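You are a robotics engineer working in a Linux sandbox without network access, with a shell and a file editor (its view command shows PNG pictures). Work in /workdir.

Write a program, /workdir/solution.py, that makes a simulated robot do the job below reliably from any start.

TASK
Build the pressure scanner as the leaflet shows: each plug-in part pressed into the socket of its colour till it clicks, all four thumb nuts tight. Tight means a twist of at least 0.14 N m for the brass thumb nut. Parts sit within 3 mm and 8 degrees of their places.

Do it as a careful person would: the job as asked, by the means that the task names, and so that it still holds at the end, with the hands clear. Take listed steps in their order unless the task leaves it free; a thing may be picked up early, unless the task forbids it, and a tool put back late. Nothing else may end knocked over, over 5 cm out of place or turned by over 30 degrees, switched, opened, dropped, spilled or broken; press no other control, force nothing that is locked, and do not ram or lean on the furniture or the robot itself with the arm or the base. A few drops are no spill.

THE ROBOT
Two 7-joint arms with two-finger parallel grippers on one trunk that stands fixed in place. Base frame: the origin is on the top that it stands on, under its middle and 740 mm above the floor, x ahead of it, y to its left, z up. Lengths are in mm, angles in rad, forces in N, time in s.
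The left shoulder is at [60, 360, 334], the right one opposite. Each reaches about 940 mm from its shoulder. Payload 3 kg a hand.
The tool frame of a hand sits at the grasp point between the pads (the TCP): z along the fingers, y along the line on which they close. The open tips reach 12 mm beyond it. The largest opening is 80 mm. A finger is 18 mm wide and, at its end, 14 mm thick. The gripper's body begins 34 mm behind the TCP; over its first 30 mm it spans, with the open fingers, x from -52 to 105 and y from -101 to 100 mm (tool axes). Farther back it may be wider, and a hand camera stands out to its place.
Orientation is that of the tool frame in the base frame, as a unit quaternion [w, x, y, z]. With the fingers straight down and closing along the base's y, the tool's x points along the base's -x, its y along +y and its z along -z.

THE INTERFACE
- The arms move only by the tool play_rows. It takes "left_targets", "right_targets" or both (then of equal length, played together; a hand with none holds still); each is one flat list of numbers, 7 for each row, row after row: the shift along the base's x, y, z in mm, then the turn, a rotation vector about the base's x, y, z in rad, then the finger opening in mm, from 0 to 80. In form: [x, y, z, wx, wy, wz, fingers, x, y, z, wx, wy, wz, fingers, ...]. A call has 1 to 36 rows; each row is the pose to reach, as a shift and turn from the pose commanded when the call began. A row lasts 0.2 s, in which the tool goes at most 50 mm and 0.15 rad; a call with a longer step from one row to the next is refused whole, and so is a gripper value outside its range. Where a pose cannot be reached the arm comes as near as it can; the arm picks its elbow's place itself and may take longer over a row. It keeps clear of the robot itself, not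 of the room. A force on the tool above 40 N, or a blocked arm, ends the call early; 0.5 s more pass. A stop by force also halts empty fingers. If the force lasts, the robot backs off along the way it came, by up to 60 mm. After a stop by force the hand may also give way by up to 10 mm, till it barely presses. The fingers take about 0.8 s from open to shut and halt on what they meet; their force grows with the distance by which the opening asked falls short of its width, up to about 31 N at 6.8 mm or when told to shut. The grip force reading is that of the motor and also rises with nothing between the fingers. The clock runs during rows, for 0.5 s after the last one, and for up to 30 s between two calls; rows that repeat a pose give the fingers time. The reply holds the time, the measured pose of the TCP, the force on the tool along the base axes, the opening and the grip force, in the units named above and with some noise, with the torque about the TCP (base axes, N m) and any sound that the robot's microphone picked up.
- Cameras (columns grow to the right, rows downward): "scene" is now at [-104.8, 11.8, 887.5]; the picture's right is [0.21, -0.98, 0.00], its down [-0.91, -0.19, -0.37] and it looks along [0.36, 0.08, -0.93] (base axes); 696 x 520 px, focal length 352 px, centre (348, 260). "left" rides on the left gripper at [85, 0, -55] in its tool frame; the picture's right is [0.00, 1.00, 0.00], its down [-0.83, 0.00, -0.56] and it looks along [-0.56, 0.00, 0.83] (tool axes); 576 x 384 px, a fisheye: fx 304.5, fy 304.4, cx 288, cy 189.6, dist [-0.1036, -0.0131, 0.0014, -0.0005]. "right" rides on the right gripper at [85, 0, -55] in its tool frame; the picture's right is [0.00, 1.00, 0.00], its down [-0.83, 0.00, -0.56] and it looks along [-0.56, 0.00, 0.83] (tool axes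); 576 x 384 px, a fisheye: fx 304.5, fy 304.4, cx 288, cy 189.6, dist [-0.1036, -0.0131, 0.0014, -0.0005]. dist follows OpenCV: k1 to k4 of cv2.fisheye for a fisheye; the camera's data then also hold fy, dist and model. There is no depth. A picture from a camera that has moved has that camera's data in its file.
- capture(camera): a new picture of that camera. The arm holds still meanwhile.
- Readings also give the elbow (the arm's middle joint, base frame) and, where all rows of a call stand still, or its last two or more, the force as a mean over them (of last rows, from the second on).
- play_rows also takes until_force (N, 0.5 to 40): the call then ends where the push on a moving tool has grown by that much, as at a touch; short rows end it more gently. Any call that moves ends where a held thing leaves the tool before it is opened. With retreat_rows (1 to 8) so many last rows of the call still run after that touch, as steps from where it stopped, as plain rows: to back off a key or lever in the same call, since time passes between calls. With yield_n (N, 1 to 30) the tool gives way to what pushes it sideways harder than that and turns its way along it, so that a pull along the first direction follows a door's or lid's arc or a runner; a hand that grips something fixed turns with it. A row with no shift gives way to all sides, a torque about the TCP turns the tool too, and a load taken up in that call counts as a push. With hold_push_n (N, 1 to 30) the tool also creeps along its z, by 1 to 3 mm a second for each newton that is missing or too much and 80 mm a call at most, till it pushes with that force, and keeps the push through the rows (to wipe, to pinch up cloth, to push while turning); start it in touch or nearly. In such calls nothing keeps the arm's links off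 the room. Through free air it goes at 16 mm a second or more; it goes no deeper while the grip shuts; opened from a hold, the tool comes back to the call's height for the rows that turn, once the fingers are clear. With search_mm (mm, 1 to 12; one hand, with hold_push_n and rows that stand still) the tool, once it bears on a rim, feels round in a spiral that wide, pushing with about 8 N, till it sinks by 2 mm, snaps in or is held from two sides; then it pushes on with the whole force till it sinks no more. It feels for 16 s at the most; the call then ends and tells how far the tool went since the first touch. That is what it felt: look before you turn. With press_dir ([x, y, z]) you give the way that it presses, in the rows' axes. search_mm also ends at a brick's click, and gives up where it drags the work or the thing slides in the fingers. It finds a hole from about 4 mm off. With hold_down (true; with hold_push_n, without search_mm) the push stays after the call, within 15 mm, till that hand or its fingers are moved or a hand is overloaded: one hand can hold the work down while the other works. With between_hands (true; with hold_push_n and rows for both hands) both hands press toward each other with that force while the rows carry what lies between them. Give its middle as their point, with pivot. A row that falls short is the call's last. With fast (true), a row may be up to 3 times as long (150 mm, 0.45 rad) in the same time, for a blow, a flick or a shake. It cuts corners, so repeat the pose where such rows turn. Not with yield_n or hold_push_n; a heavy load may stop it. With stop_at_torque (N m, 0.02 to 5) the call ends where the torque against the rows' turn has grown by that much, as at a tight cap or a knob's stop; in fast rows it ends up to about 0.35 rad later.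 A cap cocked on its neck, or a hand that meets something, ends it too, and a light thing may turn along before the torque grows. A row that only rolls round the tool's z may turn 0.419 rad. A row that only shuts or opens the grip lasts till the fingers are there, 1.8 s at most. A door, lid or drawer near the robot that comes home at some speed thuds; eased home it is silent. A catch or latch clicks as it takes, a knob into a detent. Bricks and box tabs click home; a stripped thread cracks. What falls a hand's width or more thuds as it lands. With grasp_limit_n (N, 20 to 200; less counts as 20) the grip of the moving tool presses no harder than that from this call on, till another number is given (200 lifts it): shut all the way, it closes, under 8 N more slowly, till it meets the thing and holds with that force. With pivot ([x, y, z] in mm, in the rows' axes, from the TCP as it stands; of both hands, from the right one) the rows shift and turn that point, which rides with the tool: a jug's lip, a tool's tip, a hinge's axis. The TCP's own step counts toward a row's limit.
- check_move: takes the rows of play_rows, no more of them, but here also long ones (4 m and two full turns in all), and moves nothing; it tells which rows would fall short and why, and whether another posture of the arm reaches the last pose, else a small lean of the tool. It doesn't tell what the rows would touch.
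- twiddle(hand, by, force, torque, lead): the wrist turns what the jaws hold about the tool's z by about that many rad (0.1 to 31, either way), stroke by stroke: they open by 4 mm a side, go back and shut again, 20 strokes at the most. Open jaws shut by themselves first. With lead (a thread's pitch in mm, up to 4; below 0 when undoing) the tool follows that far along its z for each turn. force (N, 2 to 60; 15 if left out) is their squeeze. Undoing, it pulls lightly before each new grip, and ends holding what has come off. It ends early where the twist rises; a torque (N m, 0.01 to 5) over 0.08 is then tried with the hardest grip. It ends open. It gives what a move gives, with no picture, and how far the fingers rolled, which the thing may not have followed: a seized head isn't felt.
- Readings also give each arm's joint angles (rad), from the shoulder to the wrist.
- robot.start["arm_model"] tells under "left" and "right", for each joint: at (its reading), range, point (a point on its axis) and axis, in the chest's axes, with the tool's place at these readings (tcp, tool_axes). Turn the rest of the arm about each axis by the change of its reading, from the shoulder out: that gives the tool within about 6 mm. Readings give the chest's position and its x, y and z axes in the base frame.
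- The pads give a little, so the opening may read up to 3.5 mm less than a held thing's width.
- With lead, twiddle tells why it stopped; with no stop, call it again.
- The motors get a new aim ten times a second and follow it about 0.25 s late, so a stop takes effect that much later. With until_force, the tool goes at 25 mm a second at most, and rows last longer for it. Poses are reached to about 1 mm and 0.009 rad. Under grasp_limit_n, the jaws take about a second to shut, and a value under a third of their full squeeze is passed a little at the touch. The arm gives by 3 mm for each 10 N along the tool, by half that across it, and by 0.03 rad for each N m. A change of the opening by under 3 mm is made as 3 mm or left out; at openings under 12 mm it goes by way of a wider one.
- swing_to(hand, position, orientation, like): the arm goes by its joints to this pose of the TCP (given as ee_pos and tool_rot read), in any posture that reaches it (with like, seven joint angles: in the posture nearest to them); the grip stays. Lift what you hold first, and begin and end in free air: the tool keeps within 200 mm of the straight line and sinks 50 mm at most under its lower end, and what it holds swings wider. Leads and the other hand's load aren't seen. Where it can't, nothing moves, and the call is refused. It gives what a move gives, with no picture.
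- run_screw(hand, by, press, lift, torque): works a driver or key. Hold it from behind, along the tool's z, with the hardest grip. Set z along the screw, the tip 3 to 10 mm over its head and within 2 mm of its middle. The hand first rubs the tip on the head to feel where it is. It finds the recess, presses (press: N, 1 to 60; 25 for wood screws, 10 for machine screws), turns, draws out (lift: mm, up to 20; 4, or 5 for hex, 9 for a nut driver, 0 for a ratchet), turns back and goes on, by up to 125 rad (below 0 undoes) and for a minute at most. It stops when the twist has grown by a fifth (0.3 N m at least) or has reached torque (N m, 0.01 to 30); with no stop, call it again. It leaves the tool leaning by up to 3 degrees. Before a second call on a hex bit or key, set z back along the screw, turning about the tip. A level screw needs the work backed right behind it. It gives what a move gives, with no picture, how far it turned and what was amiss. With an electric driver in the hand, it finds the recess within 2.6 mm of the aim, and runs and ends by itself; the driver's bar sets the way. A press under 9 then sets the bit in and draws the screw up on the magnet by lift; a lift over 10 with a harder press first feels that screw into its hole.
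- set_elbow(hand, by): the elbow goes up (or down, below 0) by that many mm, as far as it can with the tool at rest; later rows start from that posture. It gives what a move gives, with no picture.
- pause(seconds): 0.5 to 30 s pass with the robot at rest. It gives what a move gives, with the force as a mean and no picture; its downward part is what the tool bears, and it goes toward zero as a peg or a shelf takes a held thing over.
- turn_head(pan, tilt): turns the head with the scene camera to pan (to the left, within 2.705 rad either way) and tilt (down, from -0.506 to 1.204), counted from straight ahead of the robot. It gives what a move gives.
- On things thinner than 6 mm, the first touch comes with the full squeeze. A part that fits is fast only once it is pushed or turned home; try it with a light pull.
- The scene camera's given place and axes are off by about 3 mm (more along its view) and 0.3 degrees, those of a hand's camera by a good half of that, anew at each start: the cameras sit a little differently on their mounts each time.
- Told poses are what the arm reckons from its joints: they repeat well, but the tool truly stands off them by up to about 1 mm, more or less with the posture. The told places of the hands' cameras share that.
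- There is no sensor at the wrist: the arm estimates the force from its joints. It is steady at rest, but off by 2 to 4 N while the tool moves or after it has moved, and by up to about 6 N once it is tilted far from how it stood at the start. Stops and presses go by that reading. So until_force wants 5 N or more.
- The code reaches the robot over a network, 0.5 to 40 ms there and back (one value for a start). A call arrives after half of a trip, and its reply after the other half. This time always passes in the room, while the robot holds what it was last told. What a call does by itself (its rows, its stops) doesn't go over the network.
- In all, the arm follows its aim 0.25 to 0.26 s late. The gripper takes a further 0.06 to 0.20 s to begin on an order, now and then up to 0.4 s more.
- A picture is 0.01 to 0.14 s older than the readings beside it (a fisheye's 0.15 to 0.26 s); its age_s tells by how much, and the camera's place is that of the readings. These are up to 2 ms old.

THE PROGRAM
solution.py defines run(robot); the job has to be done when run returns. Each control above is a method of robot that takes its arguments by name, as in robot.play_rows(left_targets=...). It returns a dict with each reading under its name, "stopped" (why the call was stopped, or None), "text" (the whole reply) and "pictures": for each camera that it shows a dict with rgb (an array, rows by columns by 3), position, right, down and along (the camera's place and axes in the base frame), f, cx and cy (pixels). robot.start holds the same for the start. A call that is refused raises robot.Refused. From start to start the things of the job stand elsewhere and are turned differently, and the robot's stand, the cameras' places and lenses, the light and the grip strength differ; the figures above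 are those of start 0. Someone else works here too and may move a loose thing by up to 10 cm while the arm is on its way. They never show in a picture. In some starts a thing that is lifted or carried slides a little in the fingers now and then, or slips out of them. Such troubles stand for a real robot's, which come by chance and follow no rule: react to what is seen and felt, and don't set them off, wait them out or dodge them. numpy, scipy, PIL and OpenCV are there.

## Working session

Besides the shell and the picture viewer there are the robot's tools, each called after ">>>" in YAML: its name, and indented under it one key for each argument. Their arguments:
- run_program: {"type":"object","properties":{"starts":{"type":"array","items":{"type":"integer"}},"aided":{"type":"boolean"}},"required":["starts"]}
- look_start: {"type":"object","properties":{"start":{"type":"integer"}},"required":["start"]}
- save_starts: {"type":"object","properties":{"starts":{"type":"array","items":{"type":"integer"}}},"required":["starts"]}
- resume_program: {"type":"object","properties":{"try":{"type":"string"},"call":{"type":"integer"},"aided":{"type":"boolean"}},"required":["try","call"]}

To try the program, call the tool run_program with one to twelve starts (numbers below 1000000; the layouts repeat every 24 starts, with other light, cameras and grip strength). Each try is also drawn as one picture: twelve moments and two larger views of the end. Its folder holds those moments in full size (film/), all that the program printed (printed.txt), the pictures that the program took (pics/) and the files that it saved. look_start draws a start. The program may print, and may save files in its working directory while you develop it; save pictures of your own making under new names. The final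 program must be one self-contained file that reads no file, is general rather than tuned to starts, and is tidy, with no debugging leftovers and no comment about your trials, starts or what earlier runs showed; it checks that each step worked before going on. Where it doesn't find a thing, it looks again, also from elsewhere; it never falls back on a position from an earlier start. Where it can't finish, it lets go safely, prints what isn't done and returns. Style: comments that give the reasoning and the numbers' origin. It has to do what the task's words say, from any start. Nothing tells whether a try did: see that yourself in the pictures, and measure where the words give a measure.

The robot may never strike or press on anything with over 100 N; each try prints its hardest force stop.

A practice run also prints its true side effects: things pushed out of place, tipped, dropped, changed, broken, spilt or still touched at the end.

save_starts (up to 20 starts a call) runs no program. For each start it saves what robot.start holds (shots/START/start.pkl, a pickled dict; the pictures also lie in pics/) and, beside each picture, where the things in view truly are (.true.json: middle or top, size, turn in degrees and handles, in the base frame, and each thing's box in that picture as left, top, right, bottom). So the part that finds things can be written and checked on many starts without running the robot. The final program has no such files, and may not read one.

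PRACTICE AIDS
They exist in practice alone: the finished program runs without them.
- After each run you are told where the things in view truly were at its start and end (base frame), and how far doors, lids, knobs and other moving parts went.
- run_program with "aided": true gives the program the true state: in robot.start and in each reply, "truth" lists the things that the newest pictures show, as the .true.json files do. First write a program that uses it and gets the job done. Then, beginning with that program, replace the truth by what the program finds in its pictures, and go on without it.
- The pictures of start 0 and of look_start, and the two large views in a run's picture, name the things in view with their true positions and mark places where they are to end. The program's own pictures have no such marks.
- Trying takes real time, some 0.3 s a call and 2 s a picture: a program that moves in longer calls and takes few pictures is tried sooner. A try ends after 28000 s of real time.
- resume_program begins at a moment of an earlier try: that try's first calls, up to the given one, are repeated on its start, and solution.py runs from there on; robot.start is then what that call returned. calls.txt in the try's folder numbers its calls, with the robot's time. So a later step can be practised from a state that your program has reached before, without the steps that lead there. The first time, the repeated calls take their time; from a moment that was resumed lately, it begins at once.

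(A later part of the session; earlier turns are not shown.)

```bash
cd /workdir && ls && ls src dev && wc -l src/*.py dev/*.py && ls runs | tail -20
```

```text
dev
pics
runs
shots
solution.py
src
start0
dev:
ba.py
collect.py
hooks.py
lib.py
meas.py
mk.sh
mont.py
sub.py
t_grasp.py
t_kinds.py
t_leaf.py
t_survey.py
x_core.py
x_more.py
xl.sh

src:
00_head.py
10_geometry.py
15_colours.py
20_shapes.py
25_parts.py
30_view.py
35_match.py
40_find.py
50_arm.py
60_motion.py
70_space.py
75_lookout.py
80_grasp.py
90_job.py
    15 src/00_head.py
    91 src/10_geometry.py
    59 src/15_colours.py
   151 src/20_shapes.py
   112 src/25_parts.py
   156 src/30_view.py
   100 src/35_match.py
   125 src/40_find.py
   147 src/50_arm.py
   116 src/60_motion.py
   141 src/70_space.py
   131 src/75_lookout.py
   168 src/80_grasp.py
   310 src/90_job.py
    51 dev/ba.py
    48 dev/collect.py
    68 dev/hooks.py
    49 dev/lib.py
    27 dev/meas.py
    15 dev/mont.py
     4 dev/sub.py
    20 dev/t_grasp.py
    19 dev/t_kinds.py
     8 dev/t_leaf.py
    16 dev/t_survey.py
    47 dev/x_core.py
    42 dev/x_more.py
  2236 total
016_start19
017_start19
018_start19
019_start19
020_start19
021_start11
021_start2
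022_start0
022_start1
022_start10
022_start12
022_start2
022_start3
022_start4
022_start5
022_start6
022_start7
022_start8
022_start9
023_start9
```

```bash
cd /workdir && cat src/00_head.py src/10_geometry.py src/15_colours.py src/20_shapes.py src/25_parts.py
```

```text
"""Builds the pressure scanner in the order of its leaflet.

Lengths are in mm, angles in rad, forces in N. A pose is a 4 x 4 matrix in the base frame.
"""
import contextlib
import copy
import functools
import math
import time
import typing

import cv2
import numpy as np
from scipy.spatial.transform import Rotation


# ------------------------------------------------------------------------------------ geometry

X, Y, Z = np.eye(3)


def unit(v):
    return v / (np.linalg.norm(v, axis=-1, keepdims=True) + 1e-12)


def rotation(vector):
    return Rotation.from_rotvec(np.reshape(vector, (-1, 3))).as_matrix().reshape(np.shape(vector) + (3,))


def turn_between(a, b):
    """The rotation vector, in the base's axes, that turns pose a to pose b."""
    return Rotation.from_matrix(b[:3, :3] @ a[:3, :3].T).as_rotvec()


def pose_of(position=(0, 0, 0), axes=np.eye(3)):
    """One pose, or a stack of them where the arguments are stacks."""
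    position = np.asarray(position, float)
    pose = np.zeros(np.broadcast_shapes(position.shape[:-1], axes.shape[:-2]) + (4, 4))
    pose[..., :3, :3], pose[..., :3, 3], pose[..., 3, 3] = axes, position, 1
    return pose


def level_pose(position, yaw):
    return pose_of(position, rotation(np.multiply.outer(yaw, Z)))


def yaw_of(pose):
    return math.atan2(pose[1, 0], pose[0, 0])


def shifted(pose, by):
    return pose_of(pose[..., :3, 3] + by, pose[..., :3, :3])


def inverse(pose):
    return np.linalg.inv(pose)


def turned(pose, vectors):
    return vectors @ np.swapaxes(pose[..., :3, :3], -1, -2)


def placed(pose, points):
    return turned(pose, points) + pose[..., None, :3, 3]


def nudged(pose, values, pivot=np.zeros(3), axes=np.eye(3)):
    """The pose shifted by values[:3] and turned by values[3:] about a point of its own."""
    centred = pose @ pose_of(pivot)
    shift, turn = values[..., :3] @ axes.T, values[..., 3:] @ axes.T
    return pose_of(centred[..., :3, 3] + shift, rotation(turn) @ centred[..., :3, :3]) @ pose_of(-pivot)


def distance(a, b):
    return float(np.linalg.norm(a[:3, 3] - b[:3, 3]))


def grid(*axes):
    """All combinations of the values along the axes, one to a row."""
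    return np.stack(np.meshgrid(*axes, indexing="ij"), -1).reshape(-1, len(axes)).astype(float)


def spread(low, high, step):
    """Evenly spaced values from low to high, no more than step apart."""
    return np.linspace(low, high, math.ceil((high - low) / step - 1e-9) + 1)


def circle(count):
    return np.arange(count) * 2 * math.pi / count


def box_distance(points, low, high):
    """Signed distance of points from a box whose sides lie along the axes."""
    excess = np.maximum(np.asarray(low) - points, points - np.asarray(high))
    return np.linalg.norm(np.maximum(excess, 0), axis=-1) + np.minimum(excess.max(-1), 0)


def behind_boxes(points, eye, boxes):
    """For each point and each (low, high) box: does the box cut the line of sight?"""
    sight = eye - points
    length = np.linalg.norm(sight, axis=1, keepdims=True)
    reach = (boxes[None] - points[:, None, None]) / (sight / length + 1e-12)[:, None, None]
    enter, leave = reach.min(2).max(2), reach.max(2).min(2)
    # A line that merely starts on the box or grazes it passes.
    return np.minimum(leave, length) - np.maximum(enter, 0) > 0.3



# -------------------------------------------------------------------------------------- colours
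# Colours are taken relative to the teal table top, which cancels each camera's cast and the
# light's strength. A shade is a range of log(red / green), of log(blue / green) and of log
# brightness; the ranges hold what the hand cameras show of the kit in light and in shadow.

ANY = (-9, 9)
SHADES = {
    "table": ((-0.15, 0.15), (-0.13, 0.13), ANY),
    "red": ((0.75, 9), (-0.24, 0.04), ANY),
    "pink": ((0.6, 1.3), (0.04, 0.4), ANY),
    "orange": ((0.7, 1.4), (-1.1, -0.24), ANY),
    "yellow": ((0.25, 0.68), (-9, -0.38), ANY),
    "olive": ((-0.1, 0.68), (-9, -0.2), ANY),
    "green": ((-0.6, 0.14), (-0.6, -0.14), ANY),
    "blue": ((-0.7, 0.36), (0.24, 9), ANY),
    "neutral": ((0.17, 0.6), (-0.4, 0.14), ANY),
    "grey": ((0.17, 0.5), (-0.2, 0.14), (-0.9, 9)),
    "light": ((0.17, 0.62), (-0.2, 0.14), (-0.15, 9)),
    "black": ((0.15, 0.62), (-0.35, 0.2), (-9, -0.25)),
    "hole": (ANY, ANY, (-9, -0.6)),
    "mirror": (ANY, ANY, ANY),
}
# How a finish looks where it faces up and where it faces sideways: metal mirrors the table.
FINISHES = {"white": ("light", "grey"), "steel": ("light", "mirror"), "brass": ("yellow", "olive")}


def tones_of(rgb):
    red, green, blue = np.moveaxis(np.log(rgb + 6), -1, 0)  # the 6 calms the grain in black
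    return np.stack([red - green, blue - green, np.maximum(np.maximum(red, green), blue)], -1)


def table_tone(views):
    """The commonest tone in pictures that look down on the table."""
    tones = np.vstack([tones_of(view.rgb[20:250:3, 100:480:3]).reshape(-1, 3) for view in views])
    counts, reds, blues = np.histogram2d(*tones[:, :2].T, 50, [(-1, 1), (-1, 1)])
    i, j = np.unravel_index(cv2.blur(counts, (3, 3)).argmax(), counts.shape)
    return np.median(tones[np.abs(tones[:, :2] - [reds[i], blues[j]]).max(1) < 0.1], 0)


def likeness(tones, ranges):
    """From 1 well inside a shade's ranges down to 0 well outside."""
    low, high = np.array(ranges, np.float32).T
    depth = np.minimum(tones - low, high - tones) / np.array([0.1, 0.1, 0.3], np.float32)
    return np.clip(0.5 + depth, 0, 1).prod(-1)


def shades_of(rgb, table):
    """For each of the SHADES, a picture of how well each pixel has it."""
    tones = tones_of(rgb) - table
    # Brightness counts against the table close by, so that the arm's shadow does not matter.
    bare = likeness(tones, SHADES["table"])
    sums = cv2.resize(np.dstack([bare * tones[..., 2], bare]), None, fx=1 / 8, fy=1 / 8, interpolation=cv2.INTER_AREA)
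    sums = cv2.GaussianBlur(sums, (0, 0), 3) + 0.05 * cv2.GaussianBlur(sums, (0, 0), 15)
    tones[..., 2] -= cv2.resize(sums[..., 0] / (sums[..., 1] + 1e-6), bare.shape[::-1])
    shades = {name: likeness(tones, ranges) for name, ranges in SHADES.items()}
    shades["mirror"] /= 2  # a mirror may show anything, which speaks neither for it nor against it
    return shades


# --------------------------------------------------------------------------------------- shapes

def even_directions(count):
    height = 1 - (2 * np.arange(count) + 1) / count
    angle, radius = np.arange(count) * math.pi * (3 - math.sqrt(5)), np.sqrt(1 - height ** 2)
    return np.column_stack([radius * np.cos(angle), radius * np.sin(angle), height])


DIRECTIONS = even_directions(600)  # about 8 degrees apart


def inner(low, high, step):
    """The middles of equal pieces, each about step long."""
    count = max(1, round((high - low) / step))
    return low + (np.arange(count) + 0.5) * (high - low) / count


def spokes(radius, step):
    angles = circle(max(8, round(2 * math.pi * radius / step)))
    return np.column_stack([np.cos(angles), np.sin(angles), 0 * angles])


class Shape:
    """A rigid thing made of blocks and upright cylinders, sampled for matching with pictures.

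    An edge sample holds a point, its tangent, the normals of the two faces that meet there,
    a radius (for the outline of a cylinder, which shifts with the point of view), the index
    of its solid and a weight. A face sample holds a point, its normal, its solid, the area
    that it counts for, and its shade when it faces up and when it faces sideways.
    """

    def __init__(self, step):
        self.step = step
        self.edges = np.zeros((0, 15))
        self.faces = np.zeros((0, 10))
        self.solids = np.zeros((0, 2, 3))

    def _add_edge(self, points, tangent, first, second, radius=0, weight=1):
        tail = np.array([radius, len(self.solids) - 1, weight], float)
        rows = np.hstack(np.broadcast_arrays(points, tangent, first, second, tail))
        self.edges = np.vstack([self.edges, rows])

    def _add_face(self, points, normal, area, finish):
        if finish:
            shades = [list(SHADES).index(shade) for shade in FINISHES.get(finish, (finish, finish))]
            tail = np.tile([len(self.solids) - 1, area / len(points), *shades], (len(points), 1))
            self.faces = np.vstack([self.faces, np.hstack([*np.broadcast_arrays(points, normal), tail])])

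    def block(self, middle, size, bottom, top, finish, weight=1, step=None):
        step = step or self.step
        ends = np.array([[middle[0] - size[0] / 2, middle[1] - size[1] / 2, bottom],
                         [middle[0] + size[0] / 2, middle[1] + size[1] / 2, top]])
        self.solids = np.concatenate([self.solids, ends[None]])
        thin = top - bottom < 2.5  # its lower edges blur into the upper ones
        axes = np.eye(3)
        for a, b, c in ((0, 1, 2), (1, 0, 2), (2, 0, 1)):
            for i, j in ((0, 0), (0, 1), (1, 0), (1, 1)):
                if not thin or (a != 2 and j == 1):
                    points = grid(inner(*ends[:, a], step), [ends[i, b]], [ends[j, c]]) @ axes[[a, b, c]]
                    self._add_edge(points, axes[a], (2 * i - 1) * axes[b], (2 * j - 1) * axes[c], weight=weight)
            for i in (0, 1):
                if not thin or a == 2:
                    points = grid([ends[i, a]], *(inner(*ends[:, k], 1.5 * step) for k in (b, c))) @ axes[[a, b, c]]
                    area = np.prod(ends[1, [b, c]] - ends[0, [b, c]])
                    self._add_face(points, (2 * i - 1) * axes[a], weight * area, finish)
        return self

    def cylinder(self, middle, radius, bottom, top, finish, bore=0, weight=1, emphasis=1):
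        """With emphasis, a small feature that tells which way round a thing is counts for more."""
        x, y = middle
        self.solids = np.concatenate([self.solids, [[[x - radius, y - radius, bottom], [x + radius, y + radius, top]]]])
        outward = spokes(radius, self.step)
        for height in inner(bottom, top, self.step):
            self._add_face([x, y, height] + radius * outward, outward,
                           emphasis * 2 * math.pi * radius * min(self.step, top - bottom), finish)
            for side in (-radius, radius):
                self._add_edge(np.array([[x, y, height]]), Z, Z, -Z, side, weight)
        for height, normal in ((bottom, -Z), (top, Z)):
            self._add_edge([x, y, height] + radius * outward, np.cross(Z, outward), normal, outward, weight=weight)
            rings = np.vstack([r * spokes(r, self.step) for r in inner(bore, radius, self.step)])
            self._add_face([x, y, height] + rings, normal, emphasis * math.pi * (radius ** 2 - bore ** 2), finish)
            if bore:
                self.ring(middle, bore, height, normal, weight)
                self._add_face([x, y, height] + bore / 2 * spokes(0, 1), normal, 3 * math.pi * bore ** 2, "hole")
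        return self

    def ring(self, middle, radius, height, normal=Z, weight=1):
        """A circle drawn on a face of the solid that was added last."""
        outward = spokes(radius, self.step)
        self._add_edge([*middle, height] + radius * outward, np.cross(Z, outward), normal, normal, weight=weight)
        return self

    def frame(self, middle, size, height, weight=1):
        """A rectangle drawn on top of the solid that was added last."""
        for a, along, across in ((0, X, Y), (1, Y, X)):
            for side in (-0.5, 0.5):
                run = inner(-size[a] / 2, size[a] / 2, self.step)
                points = [*middle, height] + np.outer(run, along) + side * size[1 - a] * across
                self._add_edge(points, along, Z, Z, weight=weight)
        return self

    def joined(self, other, shift):
        """A new shape of this one and another, which is shifted but not turned."""
        edges, faces = other.edges.copy(), other.faces[::3].copy()  # fewer samples do for the whole
        faces[:, 7] *= 3
        edges[:, :3] += shift
        faces[:, :3] += shift
        edges[:, 13] += len(self.solids)
        faces[:, 6] += len(self.solids)
        whole = Shape(self.step)
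        whole.edges, whole.faces = np.vstack([self.edges, edges]), np.vstack([self.faces, faces])
        whole.solids = np.concatenate([self.solids, other.solids + shift])
        return whole

    def _unhidden(self, points, solid, eye):
        hidden = behind_boxes(points, eye, self.solids)
        hidden[np.arange(len(points)), solid.astype(int)] = False
        return ~hidden.any(1)

    def edges_seen(self, eye):
        """Points, tangents and weights of the edges in sight from eye (in the shape's frame)."""
        points, tangents = self.edges[:, :3], self.edges[:, 3:6]
        points = points + self.edges[:, 12:13] * unit(np.cross(tangents, eye - points))
        sight = unit(eye - points)
        facing = np.maximum((sight * self.edges[:, 6:9]).sum(1), (sight * self.edges[:, 9:12]).sum(1))
        # A face seen nearly edge-on is too narrow to resolve; a cylinder's outline always shows.
        seen = (facing > 0.12) | (self.edges[:, 12] != 0)
        seen[seen] = self._unhidden(points[seen], self.edges[seen, 13], eye)
        return points[seen], tangents[seen], self.edges[seen, 14]

    @functools.lru_cache(maxsize=None)
    def areas_seen(self, direction):
        """The apparent area of each face sample from one of the DIRECTIONS."""
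        areas = self.faces[:, 7] * np.maximum(self.faces[:, 3:6] @ DIRECTIONS[direction], 0)
        seen = areas > 0
        areas[seen] *= self._unhidden(self.faces[seen, :3], self.faces[seen, 6], 1e4 * DIRECTIONS[direction])
        return areas

    @property
    def points(self):
        return np.vstack([self.edges[:, :3], self.faces[:, :3]])

    @property
    def bounds(self):
        return np.array([self.solids[:, 0].min(0), self.solids[:, 1].max(0)])

    @property
    def middle(self):
        return self.bounds.mean(0)


# ---------------------------------------------------------------------------------------- parts
# All sizes were measured on the kit with the hand cameras. A part's frame has its origin under
# its middle, and its axes run like the base's once the part is in place.

POSTS = [(-62, 40), (62, 40), (62, -8), (-62, -8)]
POST_TOP = 55
SENSOR_SOCKETS = {"white": (48, -32), "blue": (16, -32), "yellow": (-16, -32), "red": (-48, -32)}


def base_shape():
    shape = Shape(2).block((0, 0), (149, 103), 11, 13, "white", weight=0.5, step=6)
    shape.block((0, 0), (120, 80), 0, 10, None, weight=0, step=40)  # its feet do not show
    for foot in POSTS + [(-62, -42), (0, -42), (62, -42)]:
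        shape.cylinder(foot, 4.6, 13.4, 21, "brass", emphasis=4)
    for post in POSTS:
        shape.cylinder(post, 2.45, 21.4, POST_TOP - 1, None)
    return shape


def board_shape(size, colour, holes, sockets):
    shape = Shape(1.5).block((0, 0), size, 0, 2, colour, weight=0.5, step=5)
    for hole in holes:
        shape.ring(hole, 2.8, 2.2).ring(hole, 5.05, 2.2)
    for middle, outside, inside, top, finish in sockets:
        shape.block(middle, outside, 2, top, finish, step=2.5).frame(middle, inside, top, weight=0.5)
    return shape


def sensor_board_shape():
    sockets = [(middle, (20, 20), (16, 11), 9, colour) for colour, middle in SENSOR_SOCKETS.items()]
    shape = board_shape((143.7, 97.6), "green", POSTS, sockets)
    return shape.block((0, 4), (35.8, 13.8), 2, 14.8, "black", step=2.5)


def logger_board_shape():
    sockets = [((-16, 0), (40, 20.2), (32.4, 12.4), 12, "black"), ((24, 0), (18, 22), (12, 16.2), 12, "orange")]
    return board_shape((143.6, 65.7), "blue", grid([-62, 62], [-24, 24]), sockets)


def sensor_shape(colour):
    shape = Shape(1.5).block((0, 0), (17.8, 17.8), 6, 18, colour).block((0, 0), (13.8, 9), 0, 6, "black")
    for x in (-4.5, 4.5):
        shape.cylinder((x, 0), 1.8, 18, 24.5, "black", weight=0.5, emphasis=2)
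    return shape


def terminal_shape():
    shape = Shape(1.5).block((0, 0), (9, 13.8), 0, 6, "black").block((0, 0), (15.8, 19.8), 6, 20, "orange")
    for y in (-5, 5):
        shape.cylinder((0, y), 2.2, 20, 20.4, "steel", weight=0.5)
    return shape


def controller_shape():
    shape = Shape(1.5).block((0, 0), (30, 10), 0, 6, "black").block((0, 0), (39.8, 19.8), 6, 14, "black")
    return shape.block((0, 0), (18, 14), 14, 16, "steel")


def spacer_shape():
    return Shape(1.5).cylinder((0, 0), 6, 0, 20, "steel", bore=2.8)


def nut_shape():
    return Shape(1.5).cylinder((0, 0), 8.85, 0, 12, "brass", bore=2.55)


class Kind(typing.NamedTuple):
    name: str
    shape: Shape
    shade: str  # it is spotted by a patch of this shade
    patch: float  # of about this radius
    least: float  # a match must be this good: between what it scores and what look-alikes do
    turns: int = 1  # in how many ways round it is the same
    pinch: tuple = ()  # where the pads hold it, high enough to clear what lies round its place
    widths: tuple = ()  # its width there along x and y; 0 where no finger fits

    @property
    def large(self):
        return self.turns == 1

    @property
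    def plug(self):
        return self.turns == 2

    @property
    def round(self):
        return self.turns > 2


def sensor(colour):
    shade, least = ("light", 0.27) if colour == "white" else (colour, 0.15)
    return Kind(f"{colour} sensor", sensor_shape(colour), shade, 10, least, 2, (0, 0, 13.5), (18, 18))


BASE = Kind("base", base_shape(), "grey", 65, 0.2)
SENSOR_BOARD = Kind("sensor board", sensor_board_shape(), "green", 62, 0.2, 1, (0, 4, 9.5), (36, 14))
LOGGER_BOARD = Kind("logger board", logger_board_shape(), "blue", 50, 0.2, 1, (-5, 0, 9.5), (0, 20))
TERMINAL = Kind("terminal block", terminal_shape(), "orange", 10, 0.2, 2, (0, 0, 14.5), (16, 20))
CONTROLLER = Kind("controller", controller_shape(), "neutral", 16, 0.1, 2, (0, 0, 13.5), (40, 20))
SPACER = Kind("spacer", spacer_shape(), "light", 6.5, 0.48, 24, (0, 0, 12), (12, 12))
NUT = Kind("thumb nut", nut_shape(), "yellow", 9, 0.42, 24, (0, 0, 12), (17.5, 17.5))

# The leaflet's steps 2 to 7: each part with its place in the base's frame.
STEPS = [(SENSOR_BOARD, (0, 0, 21)),
         *((sensor(colour), (*socket, 24.3)) for colour, socket in SENSOR_SOCKETS.items()),
         *((SPACER, (*post, 23)) for post in POSTS),
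         (LOGGER_BOARD, (0, 16, 43)),
         *((NUT, (*post, 45)) for post in POSTS),
         (TERMINAL, (24, 16, 49.3)),
         (CONTROLLER, (-16, 16, 49.3))]
```

```bash
cd /workdir && cat src/30_view.py src/35_match.py src/40_find.py
```

```text
# ------------------------------------------------------------------------------------- pictures

# The hand camera in the tool frame (its axes: right, down, along), from the robot's description.
CAMERA = pose_of([85, 0, -55], np.array([[0, -0.8275, -0.5615], [1, 0, 0], [0, -0.5615, 0.8275]]))
EDGE_CONTRAST = 0.9  # about three times what the cameras' grain gives in find_edges


def hand_boxes(gap):
    """What of the hand can block its camera's sight: body, finger roots and fingertips."""
    boxes = [[[-21, -104, -100], [21, 104, -33]]]
    for side in (-1, 1):
        for half_width, inner, outer, back, front in ((12, 0, 29, -40, -9), (10, -1.5, 17, -10, 12)):
            low, high = sorted((side * (gap / 2 + inner), side * (gap / 2 + outer)))
            boxes.append([[-half_width, low, back], [half_width, high, front]])
    return np.array(boxes, float)


def sample(image, pixels):
    """Bilinear values of an image at an array of (column, row) places."""
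    flat = pixels.reshape(-1, 2).astype(np.float32)
    padded = np.zeros((-(-(len(flat) + 1) // 1024) * 1024, 2), np.float32)  # remap limits a side
    padded[:len(flat)] = flat
    values = cv2.remap(image, padded.reshape(-1, 1024, 2), None, cv2.INTER_LINEAR,
                       borderMode=cv2.BORDER_REPLICATE)
    return values.reshape(len(padded), -1)[:len(flat)].reshape(pixels.shape[:-1] + image.shape[2:])


class View:
    """A hand camera's picture. mount is the camera's true place relative to the told one."""

    def __init__(self, picture, gap, mount=np.eye(4), table=None):
        axes = np.column_stack([picture["right"], picture["down"], picture["along"]])
        self.told = pose_of(picture["position"], Rotation.from_matrix(axes).as_matrix())
        self.pose, self.table = self.told @ mount, table
        self.focal = np.array([picture["f"], picture["fy"]])
        self.centre = np.array([picture["cx"], picture["cy"]]) - 0.5
        self.fisheye = picture["dist"]
        self.rgb = cv2.GaussianBlur(np.asarray(picture["rgb"], np.float32), (0, 0), 0.6)
        self.tool = self.told @ inverse(CAMERA)
        self.screens = [(self.tool, hand_boxes(gap))]  # (pose, boxes) of what stands in the way

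    def past(self, pose, boxes):
        """The same view, knowing that these boxes hide what is behind them."""
        view = copy.copy(self)
        view.screens = [*self.screens, (pose, boxes)]
        for outdated in ("open", "votes"):
            vars(view).pop(outdated, None)
        return view

    @property
    def eye(self):
        return self.pose[:3, 3]

    def eye_in(self, pose):
        return (self.eye - pose[:3, 3]) @ pose[:3, :3]

    def _radius(self, angle):
        angle = np.minimum(angle, 1.45)
        return angle * np.polyval([*self.fisheye[::-1], 1], angle * angle)

    def project(self, points):
        local = (points - self.eye) @ self.pose[:3, :3]
        off_axis = np.hypot(local[..., 0], local[..., 1]) + 1e-9
        scale = self._radius(np.arctan2(off_axis, local[..., 2])) / off_axis
        return self.centre + self.focal * local[..., :2] * scale[..., None]

    def rays(self, pixels):
        offset = (np.asarray(pixels, float) - self.centre) / self.focal
        angles = np.linspace(0, 1.39, 400)
        angle = np.interp(np.linalg.norm(offset, axis=-1), self._radius(angles), angles)[..., None]
        return np.concatenate([unit(offset) * np.sin(angle), np.cos(angle)], -1) @ self.pose[:3, :3].T

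    def at_height(self, pixels, height):
        rays = self.rays(pixels)
        return self.eye + rays * ((height - self.eye[2]) / np.minimum(rays[..., 2:], -1e-3))

    def within(self, pixels, margin=3):
        size = np.array(self.rgb.shape[1::-1])
        inside = ((pixels > margin) & (pixels < size - 1 - margin)).all(-1)
        # The fisheye's image is a circle as wide as the picture.
        return inside & (np.linalg.norm(pixels - self.centre, axis=-1) < size[0] / 2 - 3 - margin)

    def sees(self, points):
        seen = self.within(self.project(points))
        for pose, boxes in self.screens:
            seen[seen] = ~behind_boxes(placed(inverse(pose), points[seen]), self.eye_in(pose), boxes).any(1)
        return seen

    def open(self):
        """A mask of the pixels that show the scene, and not the hand or the lens's rim."""
        rows, columns = self.rgb.shape[:2]
        pixels = grid(inner(0, rows, 3), inner(0, columns, 3))[:, ::-1] - 0.5
        seen = self.sees(self.eye + 300 * self.rays(pixels)).reshape(round(rows / 3), -1)
        return cv2.resize(seen.astype(np.float32), (columns, rows))

    def shades(self):
        return shades_of(self.rgb, self.table)

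    def votes(self):
        """The pictures of all SHADES, one under the other: 1 for, -1 against, 0 where hidden."""
        return np.vstack([(2 * shade - 1) * self.open for shade in self.shades.values()])

    def outline(self, shape, pose):
        """The shape's edge points in sight, with their pixels, normals in the picture and weights."""
        points, tangents, weights = shape.edges_seen(self.eye_in(pose))
        seen = self.sees(placed(pose, points))
        points, tangents, weights = points[seen], tangents[seen], weights[seen]
        world = placed(pose, points)
        pixels = self.project(world)
        along = self.project(world + turned(pose, tangents)) - pixels
        # An edge that runs toward the camera covers fewer pixels and counts for less.
        length = np.linalg.norm(np.cross(turned(pose, tangents), unit(world - self.eye)), axis=1)
        return points, pixels, unit(along)[:, ::-1] * [1, -1], weights * length

    def find_edges(self, pixels, normals, span):
        """How far along each normal (within span pixels) the likeliest edge lies, and how sure."""
        steps = np.arange(-span - 1, span + 1.25, 0.5)
        line = pixels[:, None] + steps[:, None] * normals[:, None]
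        aside = normals[:, None, ::-1] * [1, -1]
        profile = sum(sample(self.rgb, line + k * aside) for k in (-1, 0, 1)) / 3
        # Contrast relative to brightness, so that the edges of black parts count too.
        slope = np.linalg.norm(profile[:, 2:] - profile[:, :-2], axis=2)
        slope /= np.sqrt(profile.mean((1, 2)) + 10)[:, None]
        before, here, after = slope[:, :-2], slope[:, 1:-1], slope[:, 2:]
        offset = steps[2:-2] + 0.25 * (before - after) / np.minimum(before - 2 * here + after, -1e-6)
        sure = np.where((here >= before) & (here > after), here ** 2 / (here ** 2 + EDGE_CONTRAST ** 2), 0)
        best = np.argmax(sure * here ** 0.25 * np.exp(-(steps[2:-2] / span) ** 2), axis=1)
        rows = np.arange(len(pixels))
        return np.clip(offset[rows, best], -span - 1, span + 1), sure[rows, best]


# The free rim of a finger's dark pad as the hand camera sees it, in the tool frame, hand open.
PAD_OUTLINE = np.array([[9.56, 43, 8.77], [9.56, 48.7, 8.77], [9.56, 48.7, -5.14],
                        [-9.56, 48.7, -5.14], [-9.56, 43, -5.14]])


def find_mount(views):
    """How a hand camera sits off its told place, from where its pictures show the open pads."""
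    brightness = np.mean([view.rgb.mean(2) for view in views], 0)  # the background averages out
    view, points, normals = views[0], [], []
    for side in (-1, 1):
        corners = placed(view.tool, PAD_OUTLINE * [1, side, 1])
        for start, end in zip(corners, corners[1:]):
            points += list(np.linspace(start, end, 14)[2:-2])
            normals += [side * unit(view.project(end) - view.project(start))[::-1] * [1, -1]] * 10
    shift = np.zeros(3)
    for step, width in ((0.8, 2), (0.25, 1), (0.06, 0.7)):
        shifts = shift + step * grid(*[np.arange(-8, 9)] * 3)
        pixels = view.project(np.array(points) - turned(view.told, shifts)[:, None])
        contrast = np.subtract(*(sample(brightness, pixels + out * np.array(normals)) for out in (width, -width)))
        shift = shifts[np.arcsinh(contrast / 20).sum(1).argmax()]
    return pose_of(shift)


# ------------------------------------------------------------------------------------- matching

EDGE_NOISE = 0.7  # pixels; more than the scatter, since neighbouring samples err alike
VIEW_SLACK = 0.7  # the arm reckons its place differently by about this much in another posture
RANDOM = np.random.default_rng(0)


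def settle(shape, views, arrange, spreads, spans):
    """Fits the shape's edges to those in the pictures by robust Gauss-Newton steps.

    arrange(values) gives the shape's pose for each view; the values start at zero and are
    expected to stay within their spreads. Each span is one round of matching, that many pixels
    wide. Returns the values and the share of the edges that were found.
    """
    values = np.zeros(len(spreads))
    prior = np.diag(1 / np.square(spreads))
    nudges = np.diag(np.asarray(spreads) * 1e-3)
    for span in spans:
        outlines = [view.outline(shape, pose) for view, pose in zip(views, arrange(values))]
        weights = np.concatenate([outline[3] for outline in outlines])
        if weights.sum() < 8:
            return values, 0.0
        found = [view.find_edges(*outline[1:3], span) for view, outline in zip(views, outlines)]
        offsets, sure = map(np.concatenate, zip(*found))
        jacobian = np.column_stack([
            np.concatenate([((view.project(placed(pose, points)) - pixels) * normals).sum(1)
                            for view, pose, (points, pixels, normals, _)
                            in zip(views, arrange(values + nudge), outlines)]) / nudge.sum()
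            for nudge in nudges])
        step = np.zeros_like(values)
        for _ in range(4):
            trust = weights * sure / (1 + ((offsets - jacobian @ step) / (0.4 * span)) ** 2) ** 2
            weighted = jacobian.T * trust / EDGE_NOISE ** 2
            step = np.linalg.solve(weighted @ jacobian + prior, weighted @ offsets - prior @ values)
        values = values + step
        share = float(np.average(sure * np.exp(-(offsets - jacobian @ step) ** 2), weights=weights))
    return values, share


def agreement(shape, poses, views):
    """For each pose: the area in sight that has the right shade less the rest, and all of it."""
    points = placed(poses, shape.faces[:, :3])
    upward = poses[:, 2, :3] @ shape.faces[:, 3:6].T > 0.55
    shades = np.where(upward, shape.faces[:, 8], shape.faces[:, 9])
    telling = shades != list(SHADES).index("mirror")
    score = total = 0
    for view in views:
        sight = np.einsum("nij,ni->nj", poses[:, :3, :3], view.eye - poses[:, :3, 3]) - shape.middle
        areas = np.array([shape.areas_seen(k) for k in (sight @ DIRECTIONS.T).argmax(1)]) * telling
        seen = areas > 0
        pixels = np.clip(view.project(points[seen]), 0, np.array(view.open.shape[::-1]) - 1)
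        owner = np.nonzero(seen)[0]
        total = total + np.bincount(owner, areas[seen] * sample(view.open, pixels), len(poses))
        pixels[:, 1] += len(view.open) * shades[seen]
        score = score + np.bincount(owner, areas[seen] * sample(view.votes, pixels), len(poses))
    return score, total


def climb(shape, poses, views, spreads, axes=np.eye(3)):
    """Improves each pose's agreement by random steps, which shrink as the worse poses drop out."""
    for count, scale in ((60, 1), (30, 1), (20, 0.7), (12, 0.5), (10, 0.4), (8, 0.3), (6, 0.2)):
        steps = RANDOM.normal(size=(len(poses), np.clip(400 // len(poses), 4, 80), 6)) * spreads * scale
        steps[:, 0] = 0
        tries = nudged(poses[:, None], steps, shape.middle, axes)
        scores = agreement(shape, tries.reshape(-1, 4, 4), views)[0].reshape(len(poses), -1)
        poses = tries[np.arange(len(poses)), scores.argmax(1)][np.argsort(-scores.max(1))[:count]]
    return poses


class Match:
    """A shape fitted to pictures by its edges, and how well edges and colours bear it out.

    The pose is the one seen in the last view; the spreads tell how far from the guess it may be.
    """

    def __init__(self, shape, guess, views, spreads, axes=np.eye(3), spans=(4, 2.5, 1.5, 1.5)):
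        def arrange(values):
            pose = nudged(guess, values[:6], shape.middle, axes)
            return [shifted(pose, slack) for slack in values[6:].reshape(-1, 3)] + [pose]

        values, self.edges = settle(shape, views, arrange, [*spreads] + [VIEW_SLACK] * 3 * (len(views) - 1), spans)
        poses = arrange(values)
        score, total = sum(np.ravel(agreement(shape, pose[None], [view])) for pose, view in zip(poses, views))
        self.pose, self.views = poses[-1], views
        self.colours = score / max(total, 20)  # a few square millimetres in sight prove nothing
        self.quality = self.edges * max(self.colours, 0)


def best_of(matches):
    return max(matches, key=lambda match: match.quality)


def plainest_of(matches):
    """The best of matches that are listed from the freest to the plainest.

    A freer fit always gains a little by following noise, so it has to be clearly better.
    """
    return matches[np.argmax([match.quality * 1.1 ** rank for rank, match in enumerate(matches)])]


# -------------------------------------------------------------------------------------- finding

# How far a fit may stray from its guess: shifts along, then turns about x, y and z.
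FREE = (2, 2, 2, 0.12, 0.12, 0.12)
LEVEL = (2, 2, 2, 0.003, 0.003, 0.12)
ON_TABLE = (2, 2, 0.2, 0.003, 0.003, 0.12)
# Upright, on either side, on its head, and leaning on something.
LIES = rotation(np.array([0 * X, X, Y, 2 * X, X / 2, Y / 2]) * math.pi / 2)


def squared_up(kind, pose):
    """Of the poses in which a round part looks the same, the one with z upward and y level."""
    if not kind.round:
        return pose
    up = pose[:3, 2] * math.copysign(1, pose[2, 2])
    across = unit(np.cross(Z, up) if up[2] < 0.995 else np.cross(up, X))
    axes = np.column_stack([np.cross(across, up), across, up])
    return pose_of(centre_of(kind, pose) - axes @ kind.shape.middle, axes)


def centre_of(kind, pose):
    return placed(pose, kind.shape.middle[None])[..., 0, :]


def levelled(kind, pose):
    """The pose tipped till the nearest of its axes is plumb."""
    axis = np.abs(pose[2, :3]).argmax()
    up = pose[:3, axis] * np.sign(pose[2, axis])
    turn = unit(np.cross(up, Z)) * math.acos(min(up[2], 1))
    return nudged(pose, np.array([0, 0, 0, *turn]), kind.shape.middle)


def on_table(kind, poses):
    return shifted(poses, -placed(poses, kind.shape.points)[..., 2:].min(-2) * Z)


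def rest_fit(kind, guesses, views):
    """Fits a part at rest: leaning on something, level on something, or level on the table."""
    free = best_of(Match(kind.shape, guess, views, FREE) for guess in guesses)
    level = levelled(kind, squared_up(kind, free.pose))
    matches = [free, Match(kind.shape, level, views, LEVEL)]
    if distance(matches[1].pose, on_table(kind, matches[1].pose)) < 3.5:  # the lowest rail is 6 high
        matches.append(Match(kind.shape, on_table(kind, level), views, ON_TABLE))
    match = plainest_of(matches)
    match.pose = squared_up(kind, match.pose)
    return match


def locate(kind, views, spot):
    """The best match for a part of this kind whose patch was seen at the spot."""
    lies = LIES[:1] if kind.large else LIES
    axes = (rotation(np.outer(circle(144 // len(lies)), Z))[:, None] @ lies).reshape(-1, 3, 3)
    raised = pose_of(spot - 5 * Z - axes @ kind.shape.middle, axes)
    guesses = np.concatenate([raised, on_table(kind, raised)])
    if kind.large:
        guesses = climb(kind.shape, guesses, views, (8, 8, 5, 0.1, 0.1, 0.1))
    return rest_fit(kind, climb(kind.shape, guesses, views, np.multiply(FREE, [1] * 3 + [9 / kind.patch] * 3)), views)


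def paint(picture, view, pose, boxes, value):
    """Paints over boxes, with 2 mm to spare, in a picture that belongs to the view."""
    for box in boxes:
        pixels = view.project(placed(pose, grid(*np.linspace(box[0] - 2, box[1] + 2, 5).T)))
        cv2.fillConvexPoly(picture, cv2.convexHull(pixels.round().astype(np.int32)), value)


def unexplained(view, shade, things):
    """The view's picture of a shade, without what known things (shape, pose) have of it."""
    picture = view.shades[shade].copy()
    for shape, pose in things:
        having = (shape.faces[:, 8:] == list(SHADES).index(shade)).any(1)
        boxes = shape.solids if shape is LEAFLET else shape.solids[np.unique(shape.faces[having, 6]).astype(int)]
        paint(picture, view, pose, boxes, 0)
    return picture


def plan_view(views, pictures, xs, ys, height):
    """The pictures laid onto a level plane; those that look straight down on a place count most."""
    points, sums = grid(xs, ys, [height]), 0
    for view, picture in zip(views, pictures):
        weight = unit(view.eye - points)[:, 2:] ** 6
        sums = sums + weight * sample(np.dstack([picture * view.open, view.open]), view.project(points))
    return (sums[:, 0] / (sums[:, 1] + 1e-3)).reshape(len(xs), -1)


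def spots(kind, views, things, low, high, heights):
    """Places between the corners low and high where the kind's patch stands out, and how clearly."""
    cell = kind.patch / 3
    xs, ys = (np.arange(low[k], high[k], cell) for k in (0, 1))
    radius = np.hypot(*np.mgrid[-6:7, -6:7]) / 3
    inside, around = radius <= 1, (radius > 1.3) & (radius <= 2)
    kernel = inside / inside.sum() - around / around.sum()
    pictures = [unexplained(view, kind.shade, things) for view in views]
    layers = np.array([cv2.filter2D(plan_view(views, pictures, xs, ys, z), -1, kernel) for z in heights])
    response = layers.max(0)
    i, j = np.nonzero((response > 0.3) & (response == cv2.dilate(response, np.ones((9, 9)))))
    places = np.column_stack([xs[i], ys[j], np.take(heights, layers.argmax(0)[i, j])])
    free = body_distance(places) > 0
    return places[free], response[i, j][free]


# The leaflet leans back at 60 degrees on its stand. Its frame lies in the middle of its lower
# edge with x up the sheet; the block takes in the stand behind it.
LEAFLET = Shape(100).block((153, 0), (306, 424), -170, 0, None)
LEAFLET_LEAN = pose_of(axes=rotation(-math.pi / 3 * Y))


def find_leaflet(views):
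    """The leaflet's pose, from where the table shows beside its lower edge and its sides."""
    foot = pose_of(500 * X)
    # Search all that lies ahead, pin down the lower edge, slide along it, and polish.
    for step, counts in ((16, (12, 18, 4)), (4, (5, 0, 4)), (4, (1, 60, 1)), (1.5, (3, 3, 3))):
        tries = grid(*(np.arange(-n, n + 1) for n in counts)) * step
        feet, scores = foot @ level_pose(tries * [1, 1, 0], tries[:, 2] / 250), 0
        for outward in (-1, 1):
            off = outward * (0.6 * step + 1)
            rim = np.vstack([grid([-off], spread(-190, 190, 40), [0]),
                             grid(spread(20, 140, 40), [-210 - off, 210 + off], [0])])
            for view in views:
                bare = (2 * view.shades["table"] - 1) * view.open
                scores = scores + outward * sample(bare, view.project(placed(feet @ LEAFLET_LEAN, rim))).sum(1)
        foot = feet[scores.argmax()]
    return foot @ LEAFLET_LEAN
```

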